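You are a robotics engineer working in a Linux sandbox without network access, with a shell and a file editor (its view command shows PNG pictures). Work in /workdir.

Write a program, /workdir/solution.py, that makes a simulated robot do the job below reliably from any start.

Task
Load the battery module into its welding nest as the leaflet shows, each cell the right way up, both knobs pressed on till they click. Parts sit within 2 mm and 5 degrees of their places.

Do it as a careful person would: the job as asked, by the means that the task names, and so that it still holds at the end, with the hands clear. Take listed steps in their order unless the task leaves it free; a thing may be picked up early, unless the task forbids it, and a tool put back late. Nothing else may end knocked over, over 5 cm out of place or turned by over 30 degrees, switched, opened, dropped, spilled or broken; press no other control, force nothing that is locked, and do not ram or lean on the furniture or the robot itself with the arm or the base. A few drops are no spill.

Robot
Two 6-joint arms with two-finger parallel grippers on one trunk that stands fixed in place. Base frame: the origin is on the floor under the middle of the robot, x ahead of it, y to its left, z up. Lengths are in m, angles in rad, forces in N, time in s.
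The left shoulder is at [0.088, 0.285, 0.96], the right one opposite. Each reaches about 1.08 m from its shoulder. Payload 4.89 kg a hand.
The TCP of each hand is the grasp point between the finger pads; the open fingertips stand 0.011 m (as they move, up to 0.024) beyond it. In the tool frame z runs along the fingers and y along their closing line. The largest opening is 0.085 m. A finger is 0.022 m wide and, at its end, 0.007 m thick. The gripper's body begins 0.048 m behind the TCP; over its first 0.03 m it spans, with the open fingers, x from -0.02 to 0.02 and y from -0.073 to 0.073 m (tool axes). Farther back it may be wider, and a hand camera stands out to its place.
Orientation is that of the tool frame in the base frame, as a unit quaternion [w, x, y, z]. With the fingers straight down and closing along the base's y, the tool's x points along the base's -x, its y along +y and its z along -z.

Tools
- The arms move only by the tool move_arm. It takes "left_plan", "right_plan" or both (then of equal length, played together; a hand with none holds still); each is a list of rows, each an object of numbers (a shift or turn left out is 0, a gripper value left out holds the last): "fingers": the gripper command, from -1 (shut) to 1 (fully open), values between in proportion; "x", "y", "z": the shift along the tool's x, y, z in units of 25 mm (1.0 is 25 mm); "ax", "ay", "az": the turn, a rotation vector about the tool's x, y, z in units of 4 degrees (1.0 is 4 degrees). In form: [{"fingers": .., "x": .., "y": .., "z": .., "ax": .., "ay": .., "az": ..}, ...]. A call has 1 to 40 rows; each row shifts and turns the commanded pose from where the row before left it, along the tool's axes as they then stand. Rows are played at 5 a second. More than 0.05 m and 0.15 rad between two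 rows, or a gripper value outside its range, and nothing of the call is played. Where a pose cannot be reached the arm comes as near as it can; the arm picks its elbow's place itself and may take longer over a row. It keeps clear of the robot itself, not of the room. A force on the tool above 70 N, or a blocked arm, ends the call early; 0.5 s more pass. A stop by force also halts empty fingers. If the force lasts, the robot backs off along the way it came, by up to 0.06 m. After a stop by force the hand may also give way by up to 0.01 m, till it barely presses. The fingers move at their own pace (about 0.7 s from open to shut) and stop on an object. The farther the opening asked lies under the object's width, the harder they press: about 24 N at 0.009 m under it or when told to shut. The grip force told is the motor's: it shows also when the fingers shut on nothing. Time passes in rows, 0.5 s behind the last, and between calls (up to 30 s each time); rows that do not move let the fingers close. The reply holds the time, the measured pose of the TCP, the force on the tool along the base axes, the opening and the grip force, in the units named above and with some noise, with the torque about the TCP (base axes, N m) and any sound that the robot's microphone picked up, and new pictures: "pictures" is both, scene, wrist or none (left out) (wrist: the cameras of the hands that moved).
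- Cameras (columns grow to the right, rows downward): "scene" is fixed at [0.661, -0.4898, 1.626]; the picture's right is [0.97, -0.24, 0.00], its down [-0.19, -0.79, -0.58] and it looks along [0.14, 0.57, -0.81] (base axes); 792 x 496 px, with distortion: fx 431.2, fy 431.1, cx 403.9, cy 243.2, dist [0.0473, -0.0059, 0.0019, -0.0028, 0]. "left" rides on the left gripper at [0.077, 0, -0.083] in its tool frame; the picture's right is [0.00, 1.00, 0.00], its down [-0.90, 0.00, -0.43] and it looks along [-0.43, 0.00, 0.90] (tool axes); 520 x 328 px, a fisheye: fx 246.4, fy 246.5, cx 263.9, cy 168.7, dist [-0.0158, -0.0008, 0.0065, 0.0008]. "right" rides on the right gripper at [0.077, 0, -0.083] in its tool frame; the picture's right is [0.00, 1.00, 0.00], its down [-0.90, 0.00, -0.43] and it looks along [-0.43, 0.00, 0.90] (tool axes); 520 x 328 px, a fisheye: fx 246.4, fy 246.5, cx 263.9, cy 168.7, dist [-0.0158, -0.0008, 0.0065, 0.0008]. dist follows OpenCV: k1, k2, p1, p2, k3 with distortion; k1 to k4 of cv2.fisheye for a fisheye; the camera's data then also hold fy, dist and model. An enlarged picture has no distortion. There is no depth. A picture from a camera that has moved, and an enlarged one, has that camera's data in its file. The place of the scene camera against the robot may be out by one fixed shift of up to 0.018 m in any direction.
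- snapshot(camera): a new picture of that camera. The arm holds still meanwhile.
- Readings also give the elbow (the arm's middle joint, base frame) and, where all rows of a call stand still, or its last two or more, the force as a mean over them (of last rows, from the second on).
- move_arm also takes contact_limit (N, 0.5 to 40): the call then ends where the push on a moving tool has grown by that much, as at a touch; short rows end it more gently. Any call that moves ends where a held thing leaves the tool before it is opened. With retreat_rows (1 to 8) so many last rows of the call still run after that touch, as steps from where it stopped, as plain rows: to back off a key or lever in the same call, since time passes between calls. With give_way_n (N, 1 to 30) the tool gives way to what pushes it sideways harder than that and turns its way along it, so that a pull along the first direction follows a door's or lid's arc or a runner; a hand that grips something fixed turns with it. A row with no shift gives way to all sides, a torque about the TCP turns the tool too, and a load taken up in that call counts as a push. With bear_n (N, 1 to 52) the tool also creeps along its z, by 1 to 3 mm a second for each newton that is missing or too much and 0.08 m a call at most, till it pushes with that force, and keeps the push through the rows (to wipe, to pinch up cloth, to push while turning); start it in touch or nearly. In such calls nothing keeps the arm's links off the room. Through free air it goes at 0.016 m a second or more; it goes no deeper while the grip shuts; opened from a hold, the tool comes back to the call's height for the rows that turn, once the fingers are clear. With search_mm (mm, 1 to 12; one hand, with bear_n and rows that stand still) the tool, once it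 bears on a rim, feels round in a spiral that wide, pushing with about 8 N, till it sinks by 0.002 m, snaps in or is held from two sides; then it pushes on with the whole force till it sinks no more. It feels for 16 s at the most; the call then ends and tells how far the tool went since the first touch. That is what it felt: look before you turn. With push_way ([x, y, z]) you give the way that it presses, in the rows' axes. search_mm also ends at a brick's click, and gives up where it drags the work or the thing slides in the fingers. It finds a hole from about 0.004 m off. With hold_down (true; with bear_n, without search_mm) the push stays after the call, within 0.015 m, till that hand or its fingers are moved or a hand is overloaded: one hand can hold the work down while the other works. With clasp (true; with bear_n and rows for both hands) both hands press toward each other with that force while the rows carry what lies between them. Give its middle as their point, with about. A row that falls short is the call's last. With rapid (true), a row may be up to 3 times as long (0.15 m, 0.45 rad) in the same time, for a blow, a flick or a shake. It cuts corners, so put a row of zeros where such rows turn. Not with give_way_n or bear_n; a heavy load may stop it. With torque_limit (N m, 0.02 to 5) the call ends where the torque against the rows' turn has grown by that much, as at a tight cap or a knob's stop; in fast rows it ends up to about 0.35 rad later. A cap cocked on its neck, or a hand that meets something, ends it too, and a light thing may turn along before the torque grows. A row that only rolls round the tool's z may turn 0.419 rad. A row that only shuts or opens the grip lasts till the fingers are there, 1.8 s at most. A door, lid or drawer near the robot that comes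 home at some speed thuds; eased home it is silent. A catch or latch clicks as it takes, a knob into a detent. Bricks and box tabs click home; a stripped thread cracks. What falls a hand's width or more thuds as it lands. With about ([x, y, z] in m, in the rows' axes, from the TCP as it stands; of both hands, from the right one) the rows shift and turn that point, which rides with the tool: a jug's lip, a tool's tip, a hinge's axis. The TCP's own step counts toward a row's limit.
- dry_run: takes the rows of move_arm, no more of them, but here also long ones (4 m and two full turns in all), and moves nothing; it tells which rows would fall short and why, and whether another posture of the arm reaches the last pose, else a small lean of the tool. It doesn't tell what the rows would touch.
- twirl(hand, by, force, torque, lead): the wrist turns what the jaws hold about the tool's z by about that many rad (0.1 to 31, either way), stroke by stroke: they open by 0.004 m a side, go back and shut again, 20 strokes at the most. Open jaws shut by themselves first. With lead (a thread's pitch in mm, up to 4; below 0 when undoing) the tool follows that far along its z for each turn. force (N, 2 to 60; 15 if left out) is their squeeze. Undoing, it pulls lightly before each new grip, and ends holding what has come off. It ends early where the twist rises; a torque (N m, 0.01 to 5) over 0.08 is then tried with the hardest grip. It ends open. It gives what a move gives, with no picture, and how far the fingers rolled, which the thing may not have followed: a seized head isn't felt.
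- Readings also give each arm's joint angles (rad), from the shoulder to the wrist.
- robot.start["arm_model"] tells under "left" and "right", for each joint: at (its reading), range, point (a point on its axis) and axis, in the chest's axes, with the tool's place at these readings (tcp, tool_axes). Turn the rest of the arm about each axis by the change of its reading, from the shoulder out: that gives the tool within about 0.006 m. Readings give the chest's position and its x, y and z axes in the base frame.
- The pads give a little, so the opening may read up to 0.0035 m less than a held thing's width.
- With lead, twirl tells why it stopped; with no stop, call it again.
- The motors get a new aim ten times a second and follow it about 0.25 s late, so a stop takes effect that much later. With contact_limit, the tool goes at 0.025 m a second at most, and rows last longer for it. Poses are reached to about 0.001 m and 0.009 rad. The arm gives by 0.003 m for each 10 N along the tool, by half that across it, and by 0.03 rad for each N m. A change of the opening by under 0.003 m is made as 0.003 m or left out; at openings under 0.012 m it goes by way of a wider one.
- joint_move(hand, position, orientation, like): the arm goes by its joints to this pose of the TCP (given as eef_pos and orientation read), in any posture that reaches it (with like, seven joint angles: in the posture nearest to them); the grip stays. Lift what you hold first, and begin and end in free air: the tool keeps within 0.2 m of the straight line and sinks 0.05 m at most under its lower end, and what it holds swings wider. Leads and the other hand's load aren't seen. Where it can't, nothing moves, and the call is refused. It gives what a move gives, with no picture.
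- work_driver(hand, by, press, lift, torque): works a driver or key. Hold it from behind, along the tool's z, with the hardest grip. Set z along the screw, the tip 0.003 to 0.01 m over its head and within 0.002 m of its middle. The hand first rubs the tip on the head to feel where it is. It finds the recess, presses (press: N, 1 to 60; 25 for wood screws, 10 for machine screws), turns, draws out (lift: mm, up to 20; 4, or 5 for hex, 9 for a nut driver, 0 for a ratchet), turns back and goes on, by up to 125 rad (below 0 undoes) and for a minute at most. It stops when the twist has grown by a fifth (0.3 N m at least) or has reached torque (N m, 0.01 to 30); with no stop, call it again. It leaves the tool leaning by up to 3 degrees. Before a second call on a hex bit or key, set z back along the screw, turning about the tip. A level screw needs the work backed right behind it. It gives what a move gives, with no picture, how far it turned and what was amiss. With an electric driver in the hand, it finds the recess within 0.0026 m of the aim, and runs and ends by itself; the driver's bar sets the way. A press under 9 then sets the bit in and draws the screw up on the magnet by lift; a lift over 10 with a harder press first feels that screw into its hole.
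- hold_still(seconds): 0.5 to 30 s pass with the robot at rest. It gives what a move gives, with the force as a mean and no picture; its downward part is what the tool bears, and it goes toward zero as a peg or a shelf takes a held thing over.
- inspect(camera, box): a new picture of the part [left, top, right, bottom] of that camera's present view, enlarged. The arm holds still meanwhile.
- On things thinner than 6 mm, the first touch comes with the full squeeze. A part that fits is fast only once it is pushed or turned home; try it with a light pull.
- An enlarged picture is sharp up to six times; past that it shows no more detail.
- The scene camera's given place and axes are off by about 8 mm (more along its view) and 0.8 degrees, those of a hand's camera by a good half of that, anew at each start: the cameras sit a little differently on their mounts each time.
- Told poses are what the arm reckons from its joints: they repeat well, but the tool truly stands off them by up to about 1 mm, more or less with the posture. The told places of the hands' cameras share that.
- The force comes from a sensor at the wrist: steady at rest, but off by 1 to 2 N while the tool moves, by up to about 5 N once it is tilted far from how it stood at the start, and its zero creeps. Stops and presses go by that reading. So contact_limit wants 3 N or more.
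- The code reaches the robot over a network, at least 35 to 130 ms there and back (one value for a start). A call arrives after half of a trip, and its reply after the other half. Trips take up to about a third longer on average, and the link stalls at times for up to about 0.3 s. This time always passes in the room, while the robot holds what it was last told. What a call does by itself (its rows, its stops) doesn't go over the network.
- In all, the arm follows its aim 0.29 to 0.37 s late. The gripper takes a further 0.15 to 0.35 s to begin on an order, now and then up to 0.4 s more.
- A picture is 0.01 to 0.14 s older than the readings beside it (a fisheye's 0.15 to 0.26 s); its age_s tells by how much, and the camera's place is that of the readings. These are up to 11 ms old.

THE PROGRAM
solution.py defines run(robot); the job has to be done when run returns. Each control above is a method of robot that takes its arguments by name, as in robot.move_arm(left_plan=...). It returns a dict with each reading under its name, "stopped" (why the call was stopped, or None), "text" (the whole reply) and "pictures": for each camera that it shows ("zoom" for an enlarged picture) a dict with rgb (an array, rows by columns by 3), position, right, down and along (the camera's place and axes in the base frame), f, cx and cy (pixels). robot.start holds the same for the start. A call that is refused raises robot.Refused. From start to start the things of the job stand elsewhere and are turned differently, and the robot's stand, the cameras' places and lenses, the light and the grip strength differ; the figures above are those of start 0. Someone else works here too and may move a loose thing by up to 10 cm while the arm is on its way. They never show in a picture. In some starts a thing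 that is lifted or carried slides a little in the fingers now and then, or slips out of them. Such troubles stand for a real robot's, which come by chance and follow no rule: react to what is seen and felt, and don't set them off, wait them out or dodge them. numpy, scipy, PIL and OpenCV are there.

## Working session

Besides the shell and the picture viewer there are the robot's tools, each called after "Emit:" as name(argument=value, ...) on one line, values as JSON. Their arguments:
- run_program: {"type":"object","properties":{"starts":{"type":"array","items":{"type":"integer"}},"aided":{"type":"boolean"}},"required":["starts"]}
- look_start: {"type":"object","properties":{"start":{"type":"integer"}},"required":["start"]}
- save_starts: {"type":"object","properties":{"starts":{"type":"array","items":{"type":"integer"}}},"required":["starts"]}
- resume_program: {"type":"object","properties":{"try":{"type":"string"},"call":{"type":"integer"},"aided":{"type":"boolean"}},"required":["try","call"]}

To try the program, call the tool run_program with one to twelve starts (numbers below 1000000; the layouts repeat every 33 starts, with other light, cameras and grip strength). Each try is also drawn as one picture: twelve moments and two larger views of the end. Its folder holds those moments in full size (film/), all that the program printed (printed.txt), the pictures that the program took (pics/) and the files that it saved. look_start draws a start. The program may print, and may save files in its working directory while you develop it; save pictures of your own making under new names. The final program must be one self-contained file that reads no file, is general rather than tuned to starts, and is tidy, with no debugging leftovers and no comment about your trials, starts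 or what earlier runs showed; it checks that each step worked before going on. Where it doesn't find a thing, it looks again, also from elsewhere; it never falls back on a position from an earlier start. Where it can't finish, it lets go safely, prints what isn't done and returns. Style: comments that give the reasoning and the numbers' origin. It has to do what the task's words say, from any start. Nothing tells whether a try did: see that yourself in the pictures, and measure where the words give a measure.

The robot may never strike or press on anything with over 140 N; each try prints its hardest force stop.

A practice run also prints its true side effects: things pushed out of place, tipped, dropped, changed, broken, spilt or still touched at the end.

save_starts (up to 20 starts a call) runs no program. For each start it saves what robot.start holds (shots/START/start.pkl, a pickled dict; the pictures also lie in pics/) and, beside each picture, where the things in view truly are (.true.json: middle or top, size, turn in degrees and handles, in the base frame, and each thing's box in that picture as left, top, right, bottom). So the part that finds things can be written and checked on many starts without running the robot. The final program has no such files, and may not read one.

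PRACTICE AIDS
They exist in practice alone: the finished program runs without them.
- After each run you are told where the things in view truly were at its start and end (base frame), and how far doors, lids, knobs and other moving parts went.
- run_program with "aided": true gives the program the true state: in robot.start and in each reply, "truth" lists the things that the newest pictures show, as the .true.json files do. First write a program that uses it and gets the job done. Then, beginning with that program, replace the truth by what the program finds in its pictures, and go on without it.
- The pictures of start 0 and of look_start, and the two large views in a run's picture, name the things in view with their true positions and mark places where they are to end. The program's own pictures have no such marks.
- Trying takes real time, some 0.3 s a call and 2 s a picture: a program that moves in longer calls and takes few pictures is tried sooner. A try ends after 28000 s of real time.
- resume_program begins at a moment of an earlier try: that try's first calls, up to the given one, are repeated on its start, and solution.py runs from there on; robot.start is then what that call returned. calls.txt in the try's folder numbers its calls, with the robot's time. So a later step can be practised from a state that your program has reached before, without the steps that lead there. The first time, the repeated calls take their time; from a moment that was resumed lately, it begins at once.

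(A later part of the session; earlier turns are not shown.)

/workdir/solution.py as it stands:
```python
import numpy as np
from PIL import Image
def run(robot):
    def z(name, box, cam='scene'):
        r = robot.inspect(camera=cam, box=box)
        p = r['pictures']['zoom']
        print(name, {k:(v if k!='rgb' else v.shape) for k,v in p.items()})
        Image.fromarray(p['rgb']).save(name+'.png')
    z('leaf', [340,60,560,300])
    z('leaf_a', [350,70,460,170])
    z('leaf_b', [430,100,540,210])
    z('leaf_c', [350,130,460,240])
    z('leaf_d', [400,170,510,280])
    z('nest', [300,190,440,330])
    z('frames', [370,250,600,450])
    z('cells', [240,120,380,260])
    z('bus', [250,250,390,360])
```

View /workdir/view/a.png

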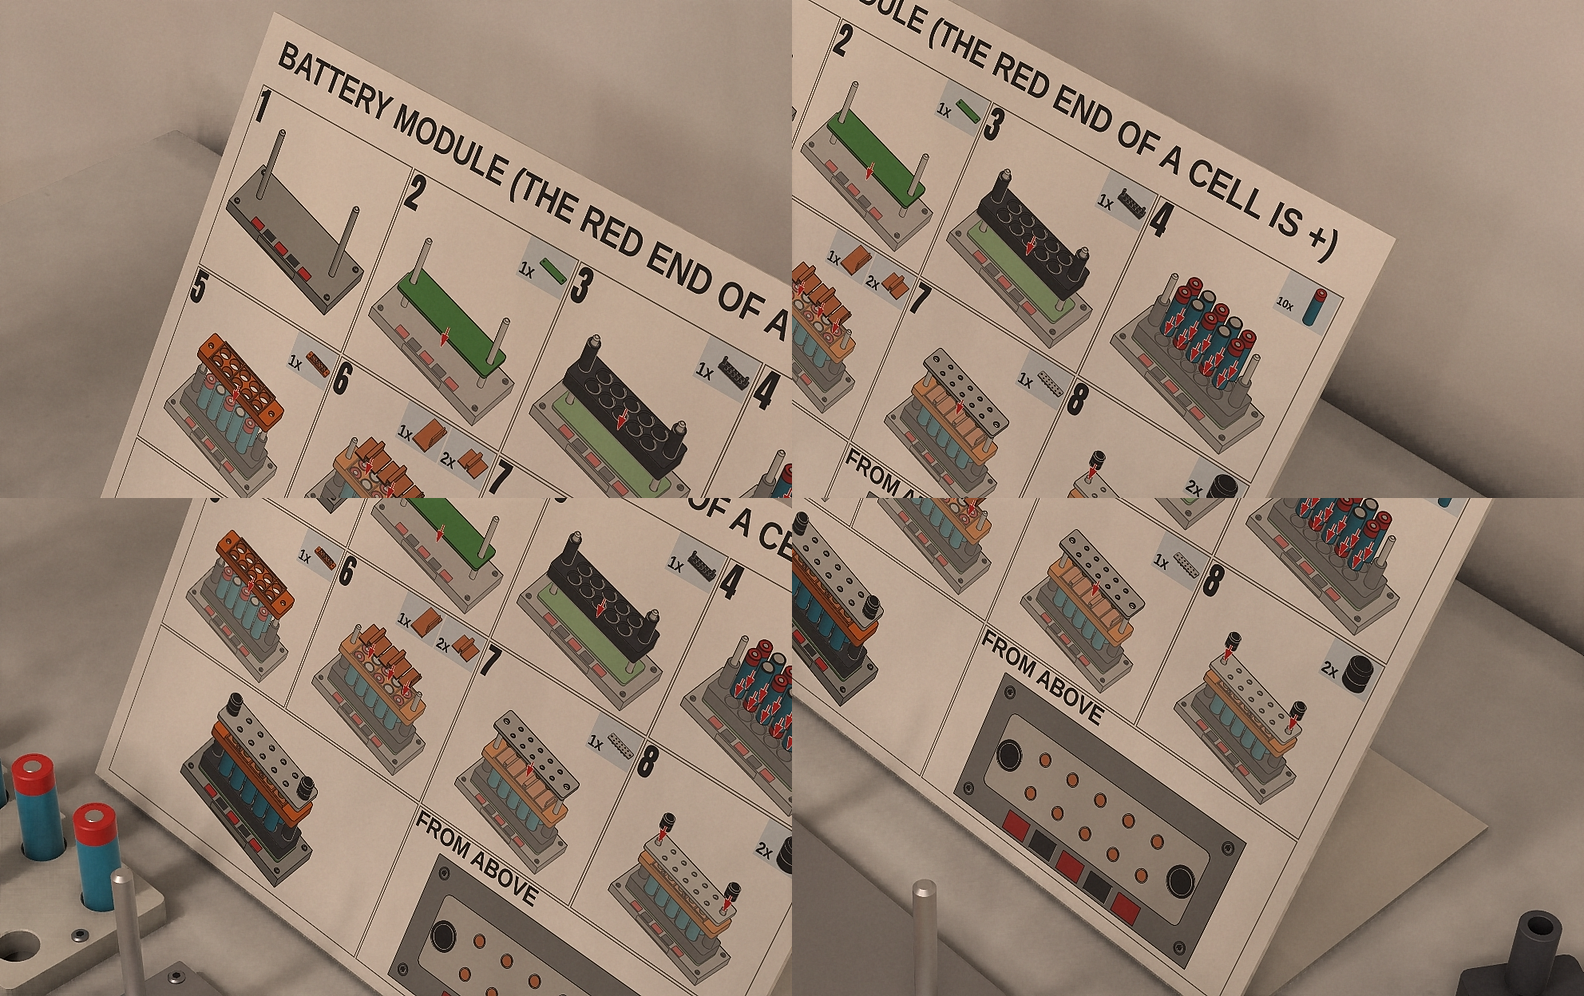

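View /workdir/view/b.png

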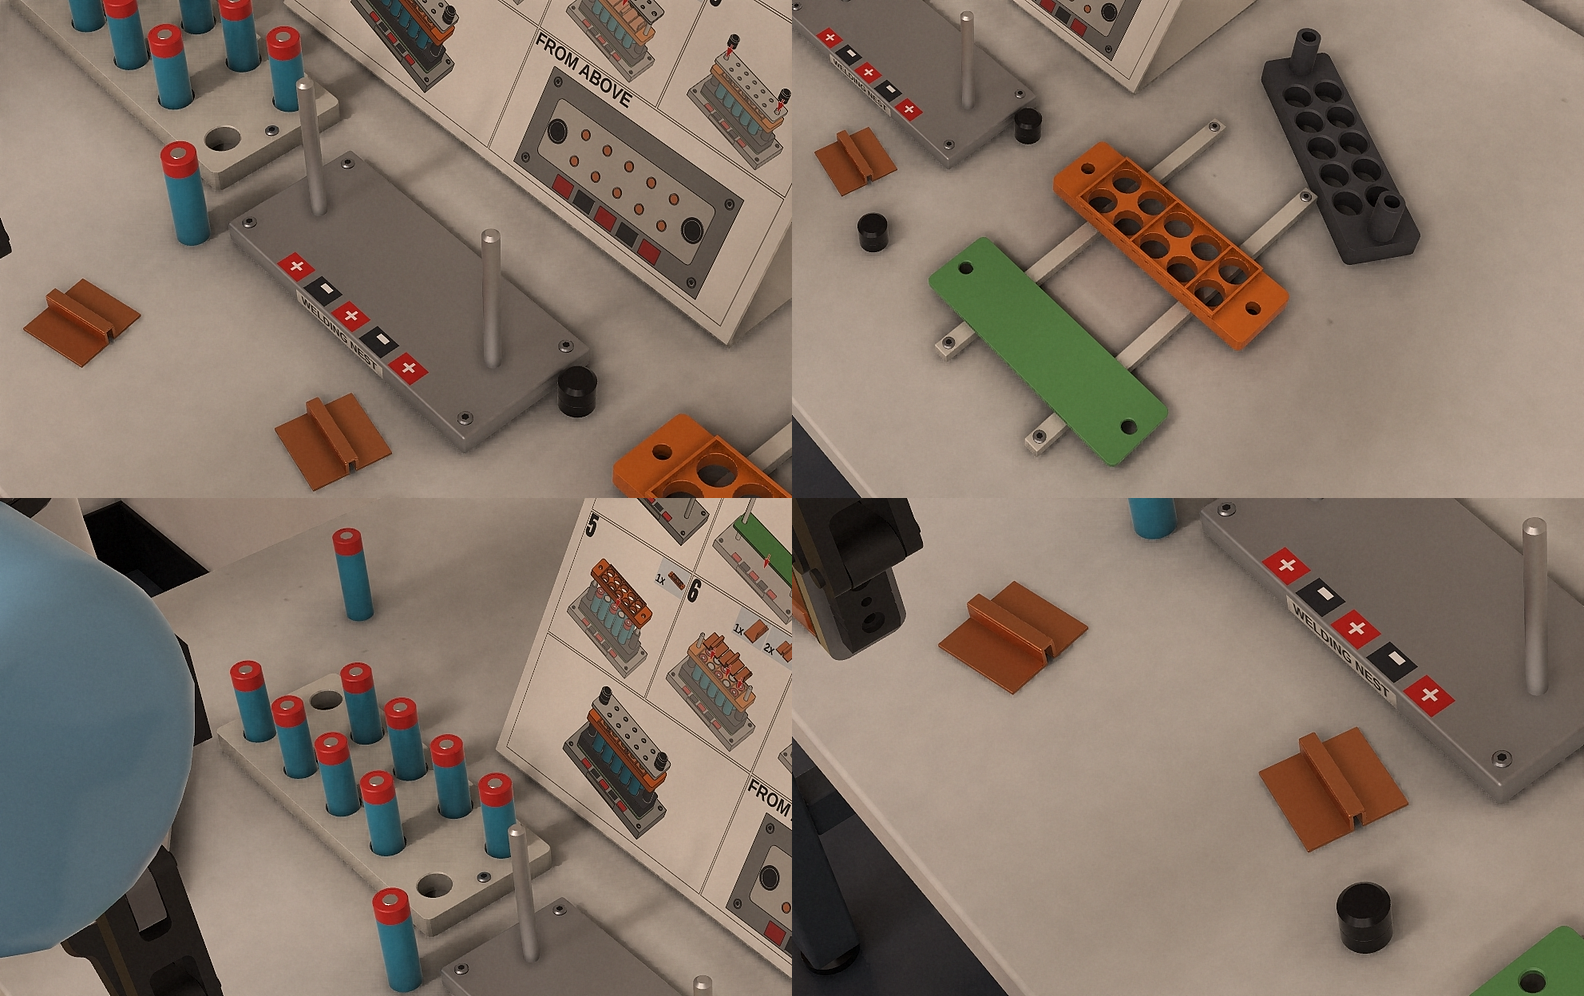

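```bash
cd /workdir && python3 -c "
import json,glob
import numpy as np
for s in range(33):
    T={}
    for c in ['scene','left','right']:
        for t in json.load(open(f'shots/{s}/pics/000_{c}.true.json'))['things']:
            T[(t['name'],tuple(t['centre']))]=t
    cells=[t for t in T.values() if 'cell' ==t['name'][-4:]]
    o=[t for t in T.values() if 'cell' !=t['name'][-4:]]
    print(s,len(cells),'cells x %.2f-%.2f y %.2f-%.2f'%(min(c['centre'][0] for c in cells),max(c['centre'][0] for c in cells),min(c['centre'][1] for c in cells),max(c['centre'][1] for c in cells)), set((c['centre'][2],c['tilt']) for c in cells), ' | '.join('%s %.2f %.2f %.3f y%d t%d'%(t['name'][:5],*t['centre'],t['yaw'],t['tilt']) for t in o))
"
python3 -c "
from PIL import Image
W=Image.new('RGB',(528*3,331*5))
for i in range(15):
    W.paste(Image.open(f'/workdir/shots/{6+i}/pics/000_scene.png').resize((528,331),Image.LANCZOS),((i%3)*528,(i//3)*331))
W.save('/workdir/view/a.png')
"
```

```text
0 10 cells x 0.80-0.88 y 0.20-0.48 {(0.775, 0)} insul 0.71 -0.23 0.752 y-91 t0 | lower 1.03 -0.22 0.774 y-22 t5 | upper 0.85 -0.19 0.758 y-91 t0 | bridg 0.93 0.07 0.746 y-117 t0 | bridg 0.94 0.16 0.746 y-48 t0 | termi 0.63 0.14 0.746 y-124 t0
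1 10 cells x 0.77-0.97 y 0.09-0.43 {(0.775, 0)} insul 0.73 -0.31 0.752 y-90 t0 | lower 1.02 -0.34 0.769 y59 t0 | upper 0.86 -0.31 0.758 y-90 t0 | bridg 0.68 0.07 0.746 y-168 t0 | bridg 0.74 -0.09 0.746 y-11 t0 | termi 0.63 0.15 0.746 y-176 t0
2 10 cells x 0.72-0.88 y 0.02-0.40 {(0.775, 0)} insul 0.73 -0.31 0.752 y-90 t0 | lower 1.03 -0.32 0.775 y-145 t4 | upper 0.82 -0.31 0.758 y-90 t0 | bridg 0.64 -0.02 0.746 y170 t0 | bridg 0.91 -0.11 0.746 y-104 t0 | weldi 0.73 0.22 0.750 y64 t0
3 10 cells x 0.83-0.92 y 0.08-0.29 {(0.775, 0)} insul 0.74 -0.33 0.752 y-88 t0 | lower 0.91 -0.34 0.779 y-89 t0 | upper 0.83 -0.36 0.758 y-90 t0 | bridg 0.98 0.19 0.746 y-82 t0 | bridg 0.92 -0.11 0.746 y179 t0 | termi 0.63 -0.22 0.746 y62 t0
4 10 cells x 0.83-0.92 y 0.03-0.29 {(0.775, 0)} insul 0.75 -0.36 0.752 y-92 t0 | lower 1.07 -0.35 0.769 y61 t0 | upper 0.90 -0.34 0.758 y-94 t0 | bridg 0.92 -0.10 0.746 y27 t0 | bridg 0.72 0.11 0.746 y-132 t0 | termi 0.73 -0.04 0.746 y22 t0
5 10 cells x 0.71-0.96 y 0.09-0.38 {(0.775, 0)} insul 0.70 -0.29 0.752 y-93 t0 | lower 0.97 -0.40 0.775 y155 t6 | upper 0.91 -0.17 0.748 y52 t0 | bridg 0.72 0.28 0.746 y43 t0 | bridg 0.66 0.03 0.746 y-134 t0 | termi 0.61 -0.11 0.746 y92 t0
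6 10 cells x 0.78-1.02 y -0.02-0.26 {(0.775, 0)} insul 0.73 -0.43 0.752 y-92 t0 | lower 0.93 -0.33 0.776 y-98 t5 | upper 0.83 -0.41 0.758 y-90 t0 | bridg 0.73 -0.15 0.746 y37 t0 | bridg 0.63 -0.09 0.746 y-67 t0 | termi 1.02 0.03 0.746 y70 t0
7 10 cells x 0.83-0.93 y 0.13-0.34 {(0.775, 0)} insul 0.72 -0.29 0.752 y-89 t0 | lower 0.95 -0.38 0.778 y81 t5 | upper 0.83 -0.31 0.758 y-93 t0 | bridg 0.63 -0.17 0.746 y128 t0 | bridg 0.67 0.01 0.746 y-62 t0 | termi 0.72 0.18 0.746 y-102 t0
8 10 cells x 0.83-0.97 y 0.13-0.34 {(0.775, 0)} insul 0.69 -0.31 0.752 y-89 t0 | lower 1.07 -0.34 0.769 y104 t0 | upper 0.87 -0.34 0.758 y-89 t0 | bridg 0.70 0.14 0.746 y88 t0 | bridg 0.72 -0.04 0.746 y-120 t0 | termi 0.92 -0.18 0.746 y-132 t0
9 10 cells x 0.81-0.94 y -0.02-0.37 {(0.775, 0)} insul 0.77 -0.31 0.752 y-90 t0 | lower 0.69 -0.33 0.769 y-91 t0 | upper 0.88 -0.31 0.758 y-90 t0 | bridg 0.77 0.09 0.746 y-139 t0 | bridg 0.79 0.19 0.746 y-80 t0 | termi 0.78 -0.17 0.746 y-117 t0
10 10 cells x 0.79-0.94 y 0.03-0.33 {(0.775, 0)} insul 0.69 -0.40 0.752 y-91 t0 | lower 0.99 -0.40 0.777 y-43 t13 | upper 0.83 -0.36 0.758 y-90 t0 | bridg 0.94 -0.07 0.746 y-90 t0 | bridg 0.66 0.02 0.746 y-6 t0 | termi 0.77 -0.11 0.746 y-12 t0
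11 10 cells x 0.83-0.97 y 0.08-0.29 {(0.775, 0)} insul 0.75 -0.36 0.752 y-91 t0 | lower 0.92 -0.45 0.776 y-100 t4 | upper 0.83 -0.36 0.758 y-90 t0 | bridg 0.94 0.06 0.746 y-111 t0 | bridg 0.91 -0.17 0.746 y172 t0 | termi 0.71 -0.13 0.746 y-21 t0
12 10 cells x 0.84-0.93 y 0.09-0.38 {(0.775, 0)} insul 0.78 -0.29 0.752 y-90 t0 | lower 1.01 -0.33 0.779 y-85 t0 | upper 0.88 -0.31 0.758 y-90 t0 | bridg 0.73 -0.00 0.746 y49 t0 | bridg 0.77 0.22 0.746 y131 t0 | termi 0.74 -0.10 0.746 y-100 t0
13 10 cells x 0.74-1.00 y 0.11-0.42 {(0.775, 0)} insul 0.73 -0.28 0.752 y-93 t0 | lower 1.00 -0.31 0.774 y-51 t12 | upper 0.82 -0.24 0.758 y-94 t0 | bridg 0.73 0.08 0.746 y170 t0 | bridg 0.63 -0.21 0.746 y-69 t0 | termi 0.67 -0.06 0.746 y-124 t0
14 10 cells x 0.83-0.95 y 0.08-0.33 {(0.775, 0)} insul 0.73 -0.38 0.752 y-91 t0 | lower 0.95 -0.36 0.779 y78 t0 | upper 0.83 -0.45 0.755 y-84 t4 | bridg 0.75 -0.10 0.746 y-116 t0 | bridg 0.64 0.02 0.746 y-63 t0 | termi 0.91 -0.12 0.746 y13 t0
15 10 cells x 0.66-0.93 y 0.10-0.44 {(0.775, 0)} insul 0.74 -0.14 0.750 y-86 t5 | lower 0.97 -0.27 0.778 y-8 t14 | upper 0.82 -0.19 0.758 y-89 t0 | bridg 0.71 0.11 0.746 y0 t0 | bridg 0.91 0.00 0.746 y77 t0 | termi 0.97 -0.12 0.746 y-163 t0
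16 10 cells x 0.75-0.98 y 0.07-0.34 {(0.775, 0)} insul 0.74 -0.33 0.752 y-93 t0 | lower 1.03 -0.38 0.769 y-114 t0 | upper 0.84 -0.29 0.758 y-92 t0 | bridg 0.75 0.01 0.746 y150 t0 | bridg 0.66 -0.08 0.746 y-159 t0 | termi 0.93 -0.19 0.746 y-135 t0
17 10 cells x 0.82-1.01 y 0.09-0.34 {(0.775, 0)} insul 0.73 -0.31 0.752 y-91 t0 | lower 0.94 -0.14 0.769 y-90 t0 | upper 0.81 -0.31 0.758 y-90 t0 | bridg 0.68 0.01 0.746 y-154 t0 | bridg 0.93 0.05 0.746 y118 t0 | termi 0.64 -0.10 0.746 y165 t0
18 10 cells x 0.69-1.02 y 0.08-0.42 {(0.775, 0)} insul 0.73 -0.26 0.752 y-90 t0 | lower 0.93 -0.38 0.775 y83 t4 | upper 0.81 -0.26 0.758 y-92 t0 | bridg 0.93 -0.05 0.746 y30 t0 | bridg 0.76 0.03 0.746 y-171 t0 | termi 0.72 0.14 0.746 y-108 t0
19 10 cells x 0.78-0.95 y 0.12-0.34 {(0.775, 0)} insul 0.73 -0.31 0.752 y-90 t0 | lower 0.63 -0.29 0.769 y81 t0 | upper 0.82 -0.34 0.758 y-100 t0 | bridg 0.75 -0.03 0.746 y68 t0 | bridg 0.94 -0.20 0.746 y-31 t0 | termi 0.93 -0.07 0.746 y127 t0
20 10 cells x 0.80-0.92 y -0.11-0.22 {(0.775, 0)} insul 0.70 -0.40 0.748 y-97 t4 | lower 0.94 -0.44 0.777 y74 t5 | upper 0.83 -0.51 0.758 y-90 t0 | bridg 0.65 -0.17 0.746 y173 t0 | bridg 0.68 -0.02 0.746 y-61 t0 | termi 0.93 -0.20 0.746 y25 t0
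21 10 cells x 0.70-0.96 y 0.01-0.24 {(0.775, 0)} insul 0.75 -0.38 0.752 y-92 t0 | lower 0.93 -0.43 0.779 y-113 t0 | upper 0.83 -0.41 0.758 y-90 t0 | bridg 0.64 -0.39 0.746 y142 t0 | bridg 0.97 -0.19 0.746 y26 t0 | termi 0.83 -0.28 0.746 y-97 t0
22 10 cells x 0.84-0.93 y 0.13-0.46 {(0.775, 0)} insul 0.80 -0.31 0.752 y-88 t0 | lower 1.09 -0.35 0.769 y-100 t0 | upper 0.88 -0.31 0.758 y-90 t0 | bridg 1.02 0.15 0.746 y46 t0 | bridg 0.79 -0.01 0.746 y-73 t0 | termi 0.66 0.00 0.746 y-24 t0
23 10 cells x 0.83-0.89 y 0.08-0.33 {(0.775, 0)} insul 0.73 -0.36 0.752 y-90 t0 | lower 1.03 -0.39 0.775 y14 t4 | upper 0.83 -0.37 0.758 y-86 t0 | bridg 0.92 -0.03 0.746 y109 t0 | bridg 0.63 -0.37 0.746 y71 t0 | termi 0.75 0.03 0.746 y49 t0
24 10 cells x 0.81-1.01 y 0.08-0.34 {(0.775, 0)} insul 0.73 -0.31 0.752 y-90 t0 | lower 0.90 -0.27 0.779 y-98 t0 | upper 0.64 -0.34 0.748 y96 t0 | bridg 0.65 -0.03 0.746 y-84 t0 | bridg 0.93 -0.03 0.746 y-15 t0 | termi 0.95 -0.18 0.746 y-170 t0
25 10 cells x 0.74-0.92 y 0.13-0.34 {(0.775, 0)} insul 0.69 -0.34 0.752 y-93 t0 | lower 1.06 -0.32 0.769 y106 t0 | upper 0.87 -0.26 0.758 y-84 t0 | bridg 0.93 -0.01 0.746 y151 t0 | bridg 0.69 0.06 0.746 y9 t0 | termi 0.67 -0.05 0.746 y-35 t0
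26 10 cells x 0.78-0.99 y 0.08-0.34 {(0.775, 0)} insul 0.73 -0.31 0.752 y-90 t0 | lower 1.11 -0.33 0.769 y-143 t0 | upper 0.89 -0.29 0.758 y-86 t0 | bridg 0.73 0.01 0.746 y-104 t0 | bridg 0.65 -0.33 0.746 y-175 t0 | termi 0.93 0.08 0.746 y3 t0
27 10 cells x 0.83-0.91 y 0.09-0.37 {(0.775, 0)} insul 0.71 -0.33 0.752 y-87 t0 | lower 1.03 -0.33 0.774 y59 t11 | upper 0.85 -0.30 0.758 y90 t0 | bridg 0.64 -0.09 0.746 y-132 t0 | bridg 0.65 0.02 0.746 y57 t0 | termi 0.93 -0.04 0.746 y-180 t0
28 10 cells x 0.79-0.96 y 0.18-0.41 {(0.775, 0)} insul 0.74 -0.26 0.752 y-88 t0 | lower 1.05 -0.33 0.769 y-146 t0 | upper 0.83 -0.26 0.758 y-90 t0 | bridg 0.66 -0.07 0.746 y-42 t0 | bridg 0.92 -0.01 0.746 y31 t0 | termi 0.72 0.07 0.746 y-32 t0
29 10 cells x 0.83-1.00 y 0.13-0.34 {(0.775, 0)} insul 0.73 -0.31 0.752 y-90 t0 | lower 0.87 -0.29 0.779 y120 t0 | upper 0.74 0.03 0.748 y87 t0 | bridg 0.64 0.05 0.746 y-115 t0 | bridg 0.94 0.15 0.746 y-15 t0 | termi 0.91 -0.04 0.746 y15 t0
30 10 cells x 0.78-0.88 y 0.08-0.43 {(0.775, 0)} insul 0.74 -0.29 0.752 y-90 t0 | lower 0.95 -0.14 0.769 y98 t0 | upper 0.86 -0.43 0.754 y110 t4 | bridg 0.88 -0.19 0.746 y-8 t0 | bridg 0.63 -0.33 0.746 y1 t0 | termi 0.71 0.04 0.746 y10 t0
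31 10 cells x 0.65-0.97 y 0.13-0.40 {(0.775, 0)} insul 0.73 -0.31 0.752 y-90 t0 | lower 1.04 -0.35 0.769 y-26 t0 | upper 0.87 -0.28 0.758 y-81 t0 | bridg 0.96 0.11 0.746 y-81 t0 | bridg 0.77 0.11 0.746 y44 t0 | termi 0.91 -0.10 0.746 y-28 t0
32 10 cells x 0.83-0.95 y 0.14-0.39 {(0.775, 0)} insul 0.73 -0.26 0.752 y-90 t0 | lower 0.99 -0.33 0.777 y-12 t11 | upper 0.83 -0.26 0.758 y-90 t0 | bridg 0.95 0.08 0.746 y23 t0 | bridg 0.75 -0.03 0.746 y21 t0 | termi 0.73 0.05 0.746 y157 t0
```

View /workdir/view/a.png

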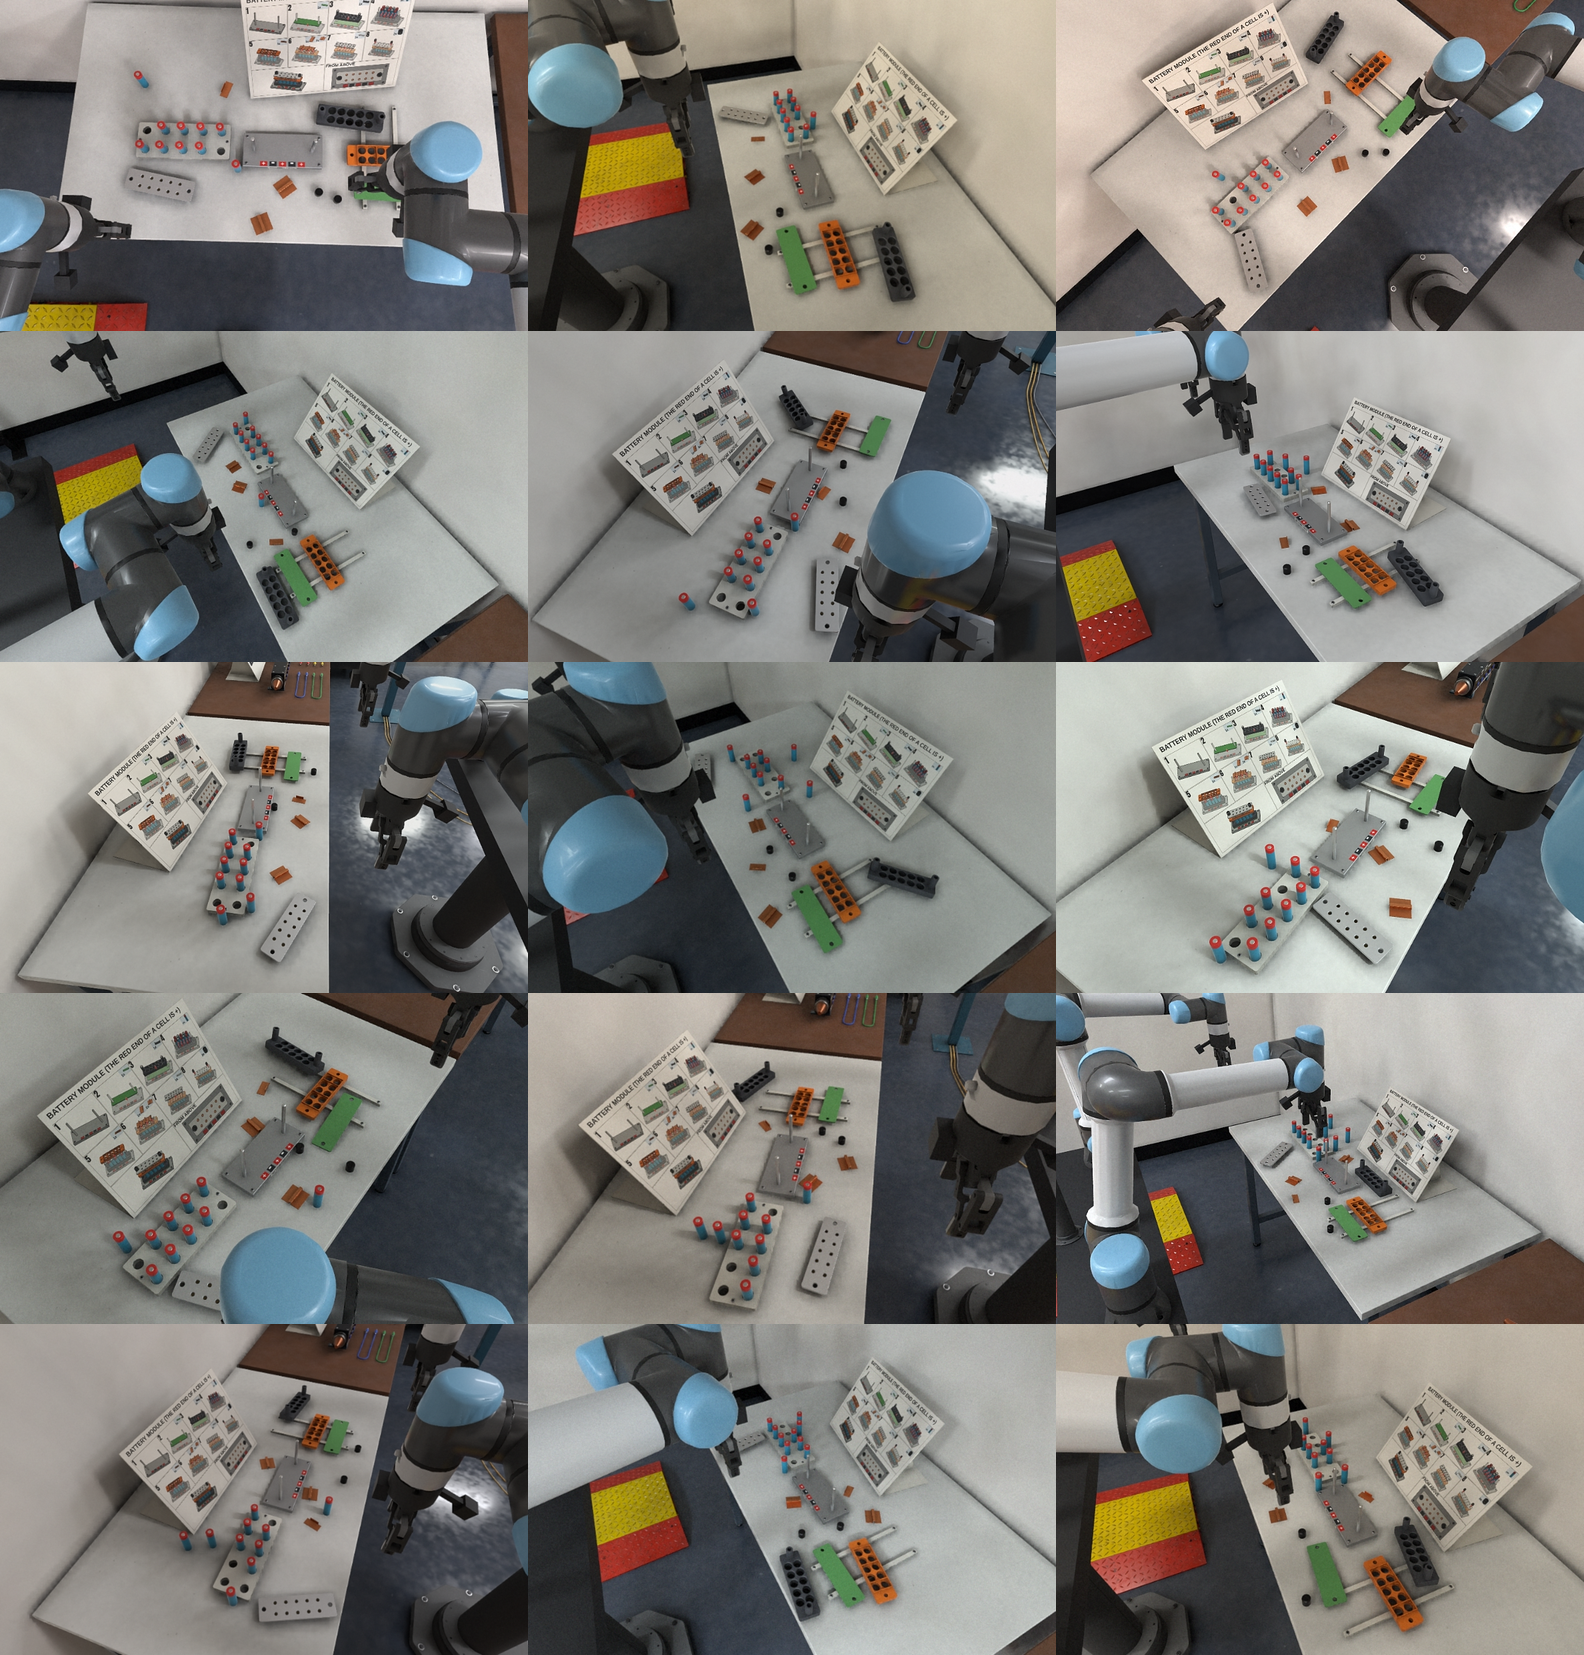

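```bash
mkdir -p /workdir/dev && cd /workdir && cat > dev/base0.py <<'EOF'
import numpy as np, json, pickle
from scipy.spatial.transform import Rotation as Rot
from PIL import Image
def rv(v): return Rot.from_rotvec(np.asarray(v,float)).as_matrix()
def logR(R): return Rot.from_matrix(R).as_rotvec()
def quatR(q): return Rot.from_quat([q[1],q[2],q[3],q[0]]).as_matrix()
DOWN=np.diag([-1.,1.,-1.])
def ori(yaw=0,pitch=0):
    # yaw about base z; pitch>0: fingers lean forward (away from the camera's side)
    return rv([0,0,np.radians(yaw)])@rv([0,-np.radians(pitch),0])@DOWN
class X:
    def __init__(s,robot):
        s.r=robot; s.last=robot.start; s.log=[]
    def pose(s,h): return np.array(s.last[h+'_eef_pos']),quatR(s.last[h+'_orientation'])
    def rows(s,p0,R0,p1,R1,step=0.04,astep=0.14):
        w=logR(R0.T@R1)
        n=max(1,int(np.ceil(max(np.linalg.norm(p1-p0)/step,np.linalg.norm(w)/astep))))
        out=[]
        for i in range(n):
            R=R0@rv(w*i/n); d=R.T@(p1-p0)/n/0.025; a=w/n/np.radians(4)
            out.append(dict(x=d[0],y=d[1],z=d[2],ax=a[0],ay=a[1],az=a[2]))
        return out
    def go(s,h,p,R,f=None,step=0.04,**kw):
        p0,R0=s.pose(h); p=np.array(p,float)
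        rows=s.rows(p0,R0,p,R,step)
        if f is not None: rows[0]['fingers']=f
        for i in range(0,len(rows),40):
            s.last=s.r.move_arm(**{h+'_plan':rows[i:i+40]},**kw)
        p1,R1=s.pose(h)
        print('go',h,np.round(p,4),'err mm',np.round((p1-p)*1e3,1),'deg',np.round(np.degrees(logR(R1@R.T)),2),'t',s.last['t'],s.last['stopped'],'F',s.last[h+'_contact_force'],'q',s.last[h+'_joint angles'])
        return s.last
    def save(s,name,r,cam):
        p=dict(r['pictures'][cam]); p['read']={k:v for k,v in r.items() if k not in('pictures','text')}
        pickle.dump(p,open(name+'.pkl','wb')); Image.fromarray(p['rgb']).save(name+'.png'); return p
    def snap(s,cam,name):
        return s.save(name,s.r.snapshot(camera=cam),cam)
    def zoom(s,cam,box,name):
        return s.save(name,s.r.inspect(camera=cam,box=[int(round(b)) for b in box]),'zoom')
    def campose(s,h):
        p,R=s.pose(h); c=p+R@[0.077,0,-0.083]
        a=np.arctan2(0.4297,0.903)
        M=R@np.array([[0,1,0],[-np.cos(a),0,-np.sin(a)],[-np.sin(a),0,np.cos(a)]]).T
        return c,M
    def pix(s,h,P):
        c,M=s.campose(h); d=M.T@(np.array(P)-c); r=np.hypot(d[0],d[1]); th=np.arctan2(r,d[2])
        return np.array([263.9,168.7])+246.4*th*d[:2]/max(r,1e-9), np.linalg.norm(d)
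    def zoomat(s,h,P,width,name):
        u,d=s.pix(h,P); w=246.4*width/d/2; hh=w*328/520
        return s.zoom(h,[max(0,u[0]-w),max(0,u[1]-hh),min(520,u[0]+w),min(328,u[1]+hh)],name)
    def view(s,h,P,dist,yaw,pitch,off=-10):
        # put the camera so that P lies `off` degrees from the optical axis (negative: away from the fingers)
        R=ori(yaw,pitch); a=np.radians(25.45+off)
        d=R@np.array([-np.sin(a),0,np.cos(a)])
        c=np.array(P)-dist*d
        return s.go(h,c-R@[0.077,0,-0.083],R)
EOF
cat > dev/ex1.py <<'EOF'
def run(robot):
    x=X(robot)
    def tr(p):
        for t in p['read'].get('truth',[]) if isinstance(p['read'].get('truth'),list) else [p['read'].get('truth')]: print('   ',t)
    x.view('right',[0.83,-0.03,0.76],0.33,20,0)
    tr(x.snap('right','n0'))
    p=x.zoomat('right',[0.83,-0.03,0.76],0.28,'n1'); print({k:(v if k!='rgb' else v.shape) for k,v in p.items() if k!='read'})
    x.view('right',[0.857,-0.312,0.76],0.25,0,0,-20)
    tr(x.snap('right','u0'))
    x.zoomat('right',[0.857,-0.312,0.76],0.21,'u1')
    x.zoomat('right',[0.857,-0.27,0.76],0.10,'u2')
    x.zoomat('right',[0.857,-0.355,0.76],0.10,'u3')
    x.view('right',[1.018,-0.345,0.77],0.27,0,20,-10)
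    x.zoomat('right',[1.018,-0.345,0.77],0.30,'l1')
    x.view('left',[0.68,0.25,0.76],0.33,0,0)
    tr(x.snap('left','m0'))
    x.view('left',[0.626,0.154,0.746],0.2,0,10)
    x.zoomat('left',[0.626,0.154,0.746],0.09,'t1')
    x.view('left',[0.626,0.154,0.746],0.2,-80,20)
    x.zoomat('left',[0.626,0.154,0.746],0.09,'t2')
    x.go('left',[0.6,0.35,1.05],ori(0,0))
    x.go('right',[0.75,-0.15,1.05],ori(0,0))
    x.view('right',[1.08,-0.05,0.88],0.35,0,45,-10)
    tr(x.snap('right','f0'))
    for i,b in enumerate([[130,40,260,122],[260,40,390,122],[130,110,260,192],[260,110,390,192]]): x.zoom('right',b,'f%d'%(i+1))
EOF
cat dev/base0.py dev/ex1.py > solution.py
```

```text
(no output)
```

Emit:
run_program(starts=[1], aided=true)

```text
start 1: the program ran to its end; ended at 23 s after 24 calls; force stops 0; side effects: none; picture: runs/005_start1/film.png
truly, at the start (base frame, m): insulating plate middle [0.735, -0.31, 0.752], turned -90.0 degrees; lower cell frame middle [1.018, -0.345, 0.769], turned 59.0 degrees; upper cell frame middle [0.857, -0.312, 0.758], turned -90.0 degrees; battery cell middle [0.828, 0.339, 0.775], turned -90.0 degrees; battery cell middle [0.97, 0.431, 0.775], turned 9.0 degrees; battery cell middle [0.828, 0.287, 0.775], turned -90.0 degrees; battery cell middle [0.882, 0.287, 0.775], turned -90.0 degrees; battery cell middle [0.828, 0.235, 0.775], turned -90.0 degrees; battery cell middle [0.882, 0.235, 0.775], turned -90.0 degrees; battery cell middle [0.828, 0.183, 0.775], turned -90.0 degrees; battery cell middle [0.882, 0.183, 0.775], turned -90.0 degrees; battery cell middle [0.773, 0.088, 0.775], turned 54.0 degrees; battery cell middle [0.882, 0.131, 0.775], turned -90.0 degrees; bridge bus bar middle [0.683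, 0.073, 0.746], turned -168.0 degrees; bridge bus bar middle [0.739, -0.094, 0.746], turned -11.0 degrees; terminal bus bar middle [0.626, 0.154, 0.746], turned -176.0 degrees
truly, at the end (base frame, m): insulating plate middle [0.735, -0.31, 0.752], turned -90.0 degrees; lower cell frame middle [1.018, -0.345, 0.769], turned 59.0 degrees; upper cell frame middle [0.857, -0.312, 0.758], turned -90.0 degrees; battery cell middle [0.828, 0.339, 0.775], turned -90.0 degrees; battery cell middle [0.97, 0.431, 0.775], turned 9.0 degrees; battery cell middle [0.828, 0.287, 0.775], turned -90.0 degrees; battery cell middle [0.882, 0.287, 0.775], turned -90.0 degrees; battery cell middle [0.828, 0.235, 0.775], turned -90.0 degrees; battery cell middle [0.882, 0.235, 0.775], turned -90.0 degrees; battery cell middle [0.828, 0.183, 0.775], turned -90.0 degrees; battery cell middle [0.882, 0.183, 0.775], turned -90.0 degrees; battery cell middle [0.773, 0.088, 0.775], turned 54.0 degrees; battery cell middle [0.882, 0.131, 0.775], turned -90.0 degrees; bridge bus bar middle [0.683, 0.073, 0.746], turned -168.0 degrees; bridge bus bar middle [0.739, -0.094, 0.746], turned -11.0 degrees; terminal bus bar middle [0.626, 0.154, 0.746], turned -176.0 degrees
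887 -0.05    1.0484] err mm [-0.6 -0.9 -0.2] deg [0.   0.84 0.  ] t 21.8 None F [-2.9, 0.3, -1.7] q [0.332, 0.764, 0.0, 1.098, 2.606, 1.799, 0.243]
    {'name': 'insulating plate', 'centre': [0.735, -0.31, 0.752], 'size': [0.184, 0.056, 0.004], 'yaw': -90.0, 'tilt': 0, 'foot_top_z': [0.75, 0.754]}
    {'name': 'lower cell frame', 'centre': [1.018, -0.345, 0.769], 'size': [0.184, 0.056, 0.058], 'yaw': 59.0, 'tilt': 0, 'foot_top_z': [0.74, 0.798]}
    {'name': 'upper cell frame', 'centre': [0.857, -0.312, 0.758], 'size': [0.184, 0.056, 0.016], 'yaw': -90.0, 'tilt': 0, 'foot_top_z': [0.75, 0.766]}
    {'name': 'battery cell', 'centre': [0.828, 0.339, 0.775], 'size': [0.021, 0.021, 0.07], 'yaw': -90.0, 'tilt': 0, 'foot_top_z': [0.74, 0.81]}
    {'name': 'battery cell', 'centre': [0.97, 0.431, 0.775], 'size': [0.021, 0.021, 0.07], 'yaw': 9.0, 'tilt': 0, 'foot_top_z': [0.74, 0.81]}
    {'name': 'battery cell', 'centre': [0.828, 0.287, 0.775], 'size': [0.021, 0.021, 0.07], 'yaw': -90.0, 'tilt': 0, 'foot_top_z': [0.74, 0.81]}
    {'name': 'battery cell', 'centre': [0.882, 0.287, 0.775], 'size': [0.021, 0.021, 0.07], 'yaw': -90.0, 'tilt': 0, 'foot_top_z': [0.74, 0.81]}
    {'name': 'battery cell', 'centre': [0.828, 0.235, 0.775], 'size': [0.021, 0.021, 0.07], 'yaw': -90.0, 'tilt': 0, 'foot_top_z': [0.74, 0.81]}
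    {'name': 'battery cell', 'centre': [0.882, 0.235, 0.775], 'size': [0.021, 0.021, 0.07], 'yaw': -90.0, 'tilt': 0, 'foot_top_z': [0.74, 0.81]}
    {'name': 'battery cell', 'centre': [0.828, 0.183, 0.775], 'size': [0.021, 0.021, 0.07], 'yaw': -90.0, 'tilt': 0, 'foot_top_z': [0.74, 0.81]}
    {'name': 'battery cell', 'centre': [0.882, 0.183, 0.775], 'size': [0.021, 0.021, 0.07], 'yaw': -90.0, 'tilt': 0, 'foot_top_z': [0.74, 0.81]}
    {'name': 'battery cell', 'centre': [0.773, 0.088, 0.775], 'size': [0.021, 0.021, 0.07], 'yaw': 54.0, 'tilt': 0, 'foot_top_z': [0.74, 0.81]}
    {'name': 'battery cell', 'centre': [0.882, 0.131, 0.775], 'size': [0.021, 0.021, 0.07], 'yaw': -90.0, 'tilt': 0, 'foot_top_z': [0.74, 0.81]}
    {'name': 'bridge bus bar', 'centre': [0.683, 0.073, 0.746], 'size': [0.048, 0.048, 0.012], 'yaw': -168.0, 'tilt': 0, 'foot_top_z': [0.74, 0.752]}
    {'name': 'bridge bus bar', 'centre': [0.739, -0.094, 0.746], 'size': [0.048, 0.048, 0.012], 'yaw': -11.0, 'tilt': 0, 'foot_top_z': [0.74, 0.752]}
    {'name': 'terminal bus bar', 'centre': [0.626, 0.154, 0.746], 'size': [0.022, 0.048, 0.013], 'yaw': -176.0, 'tilt': 0, 'foot_top_z': [0.74, 0.753]}
```

```bash
cd /workdir && grep -v "battery cell\|insulating\|frame\|bus bar" runs/005_start1/printed.txt | cut -c1-330; cat > dev/mont.py <<'EOF'
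import sys
from PIL import Image
def mont(files,cols,out='/workdir/view/a.png',scale=1):
    ims=[Image.open(f).convert('RGB') for f in files]
    if scale!=1: ims=[i.resize((int(i.width*scale),int(i.height*scale)),Image.LANCZOS) for i in ims]
    w=max(i.width for i in ims);h=max(i.height for i in ims)
    W=Image.new('RGB',(w*cols,h*((len(ims)+cols-1)//cols)))
    for k,i in enumerate(ims): W.paste(i,((k%cols)*w,(k//cols)*h))
    W.save(out)
if __name__=='__main__':
    d=sys.argv[1]; cols=int(sys.argv[2]); scale=float(sys.argv[3])
    mont([d+'/'+n+'.png' for n in sys.argv[4:]],cols,scale=scale)
EOF
python3 dev/mont.py runs/005_start1 3 1 n0 n1 u0 u1 u2 u3 l1 m0 t1 t2 f0 f1 f2 f3 f4
```

```text
go right [ 0.8197 -0.0337  0.9951] err mm [ 0.2 -0.4  0.1] deg [ 0.    0.   -0.19] t 2.3 None F [-0.4, 0.1, -0.5] q [0.312, 0.974, 0.0, 0.501, 1.473, 1.571, -0.033]
{'position': array([ 0.7475, -0.0607,  1.0785]), 'right': array([-0.3394,  0.9406, -0.0013]), 'down': array([0.8481, 0.3066, 0.4321]), 'along': array([ 0.4069,  0.1456, -0.9018]), 'f': 530.7, 'cx': 258.1, 'cy': 368.3, 'age_s': 0.233, 'rgb': (520, 520, 3)}
go right [ 0.9103 -0.312   0.9259] err mm [ 0.7  0.  -0.2] deg [ 0.11 -0.11  0.23] t 5.2 None F [-0.1, 0.2, 0.2] q [-0.031, 0.991, 0.0, 0.642, 1.635, 1.567, -0.035]
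go right [ 0.9621 -0.345   0.9383] err mm [ 0.1  0.  -0.1] deg [-0.25  0.3   0.07] t 7.3 None F [-1.9, 0.0, -0.6] q [-0.072, 0.915, 0.0, 0.88, 2.138, 1.55, -0.07]
go left [0.6691 0.25   0.9951] err mm [-0.2  0.4  0.2] deg [0.11 0.11 0.11] t 8.9 None F [-0.5, 0.3, 0.1] q [0.059, 0.351, 0.0, 1.536, 1.883, 1.573, 0.059]
go left [0.6303 0.154  0.8582] err mm [ 1.1 -0.4  0.2] deg [-0.25 -0.1   0.21] t 11.1 None F [0.1, 0.3, 0.8] q [0.236, 0.454, 0.0, 1.85, 2.478, 1.609, 0.236]
go left [0.6234 0.169  0.8573] err mm [-0.3 -0.1 -0.2] deg [ 0.23 -0.1  -0.42] t 14.2 None F [0.2, -0.5, 0.0] q [0.066, 0.426, 0.0, 1.908, 2.419, 1.236, -1.323]
go left [0.6  0.35 1.05] err mm [-0.5  0.8 -0.5] deg [-0.23 -0.23  0.34] t 17.4 None F [-0.1, 0.1, -0.4] q [-0.122, 0.106, 0.0, 1.698, 1.808, 1.567, -0.117]
go right [ 0.75 -0.15  1.05] err mm [ 0.4  0.2 -0.2] deg [ 0.   -0.34  0.  ] t 19.8 None F [-0.1, 0.0, -0.3] q [0.192, 0.59, 0.0, 1.037, 1.632, 1.571, 0.192]
go right [ 0.8887 -0.05    1.0484] err mm [-0.6 -0.9 -0.2] deg [0.   0.84 0.  ] t 21.8 None F [-2.9, 0.3, -1.7] q [0.332, 0.764, 0.0, 1.098, 2.606, 1.799, 0.243]
```

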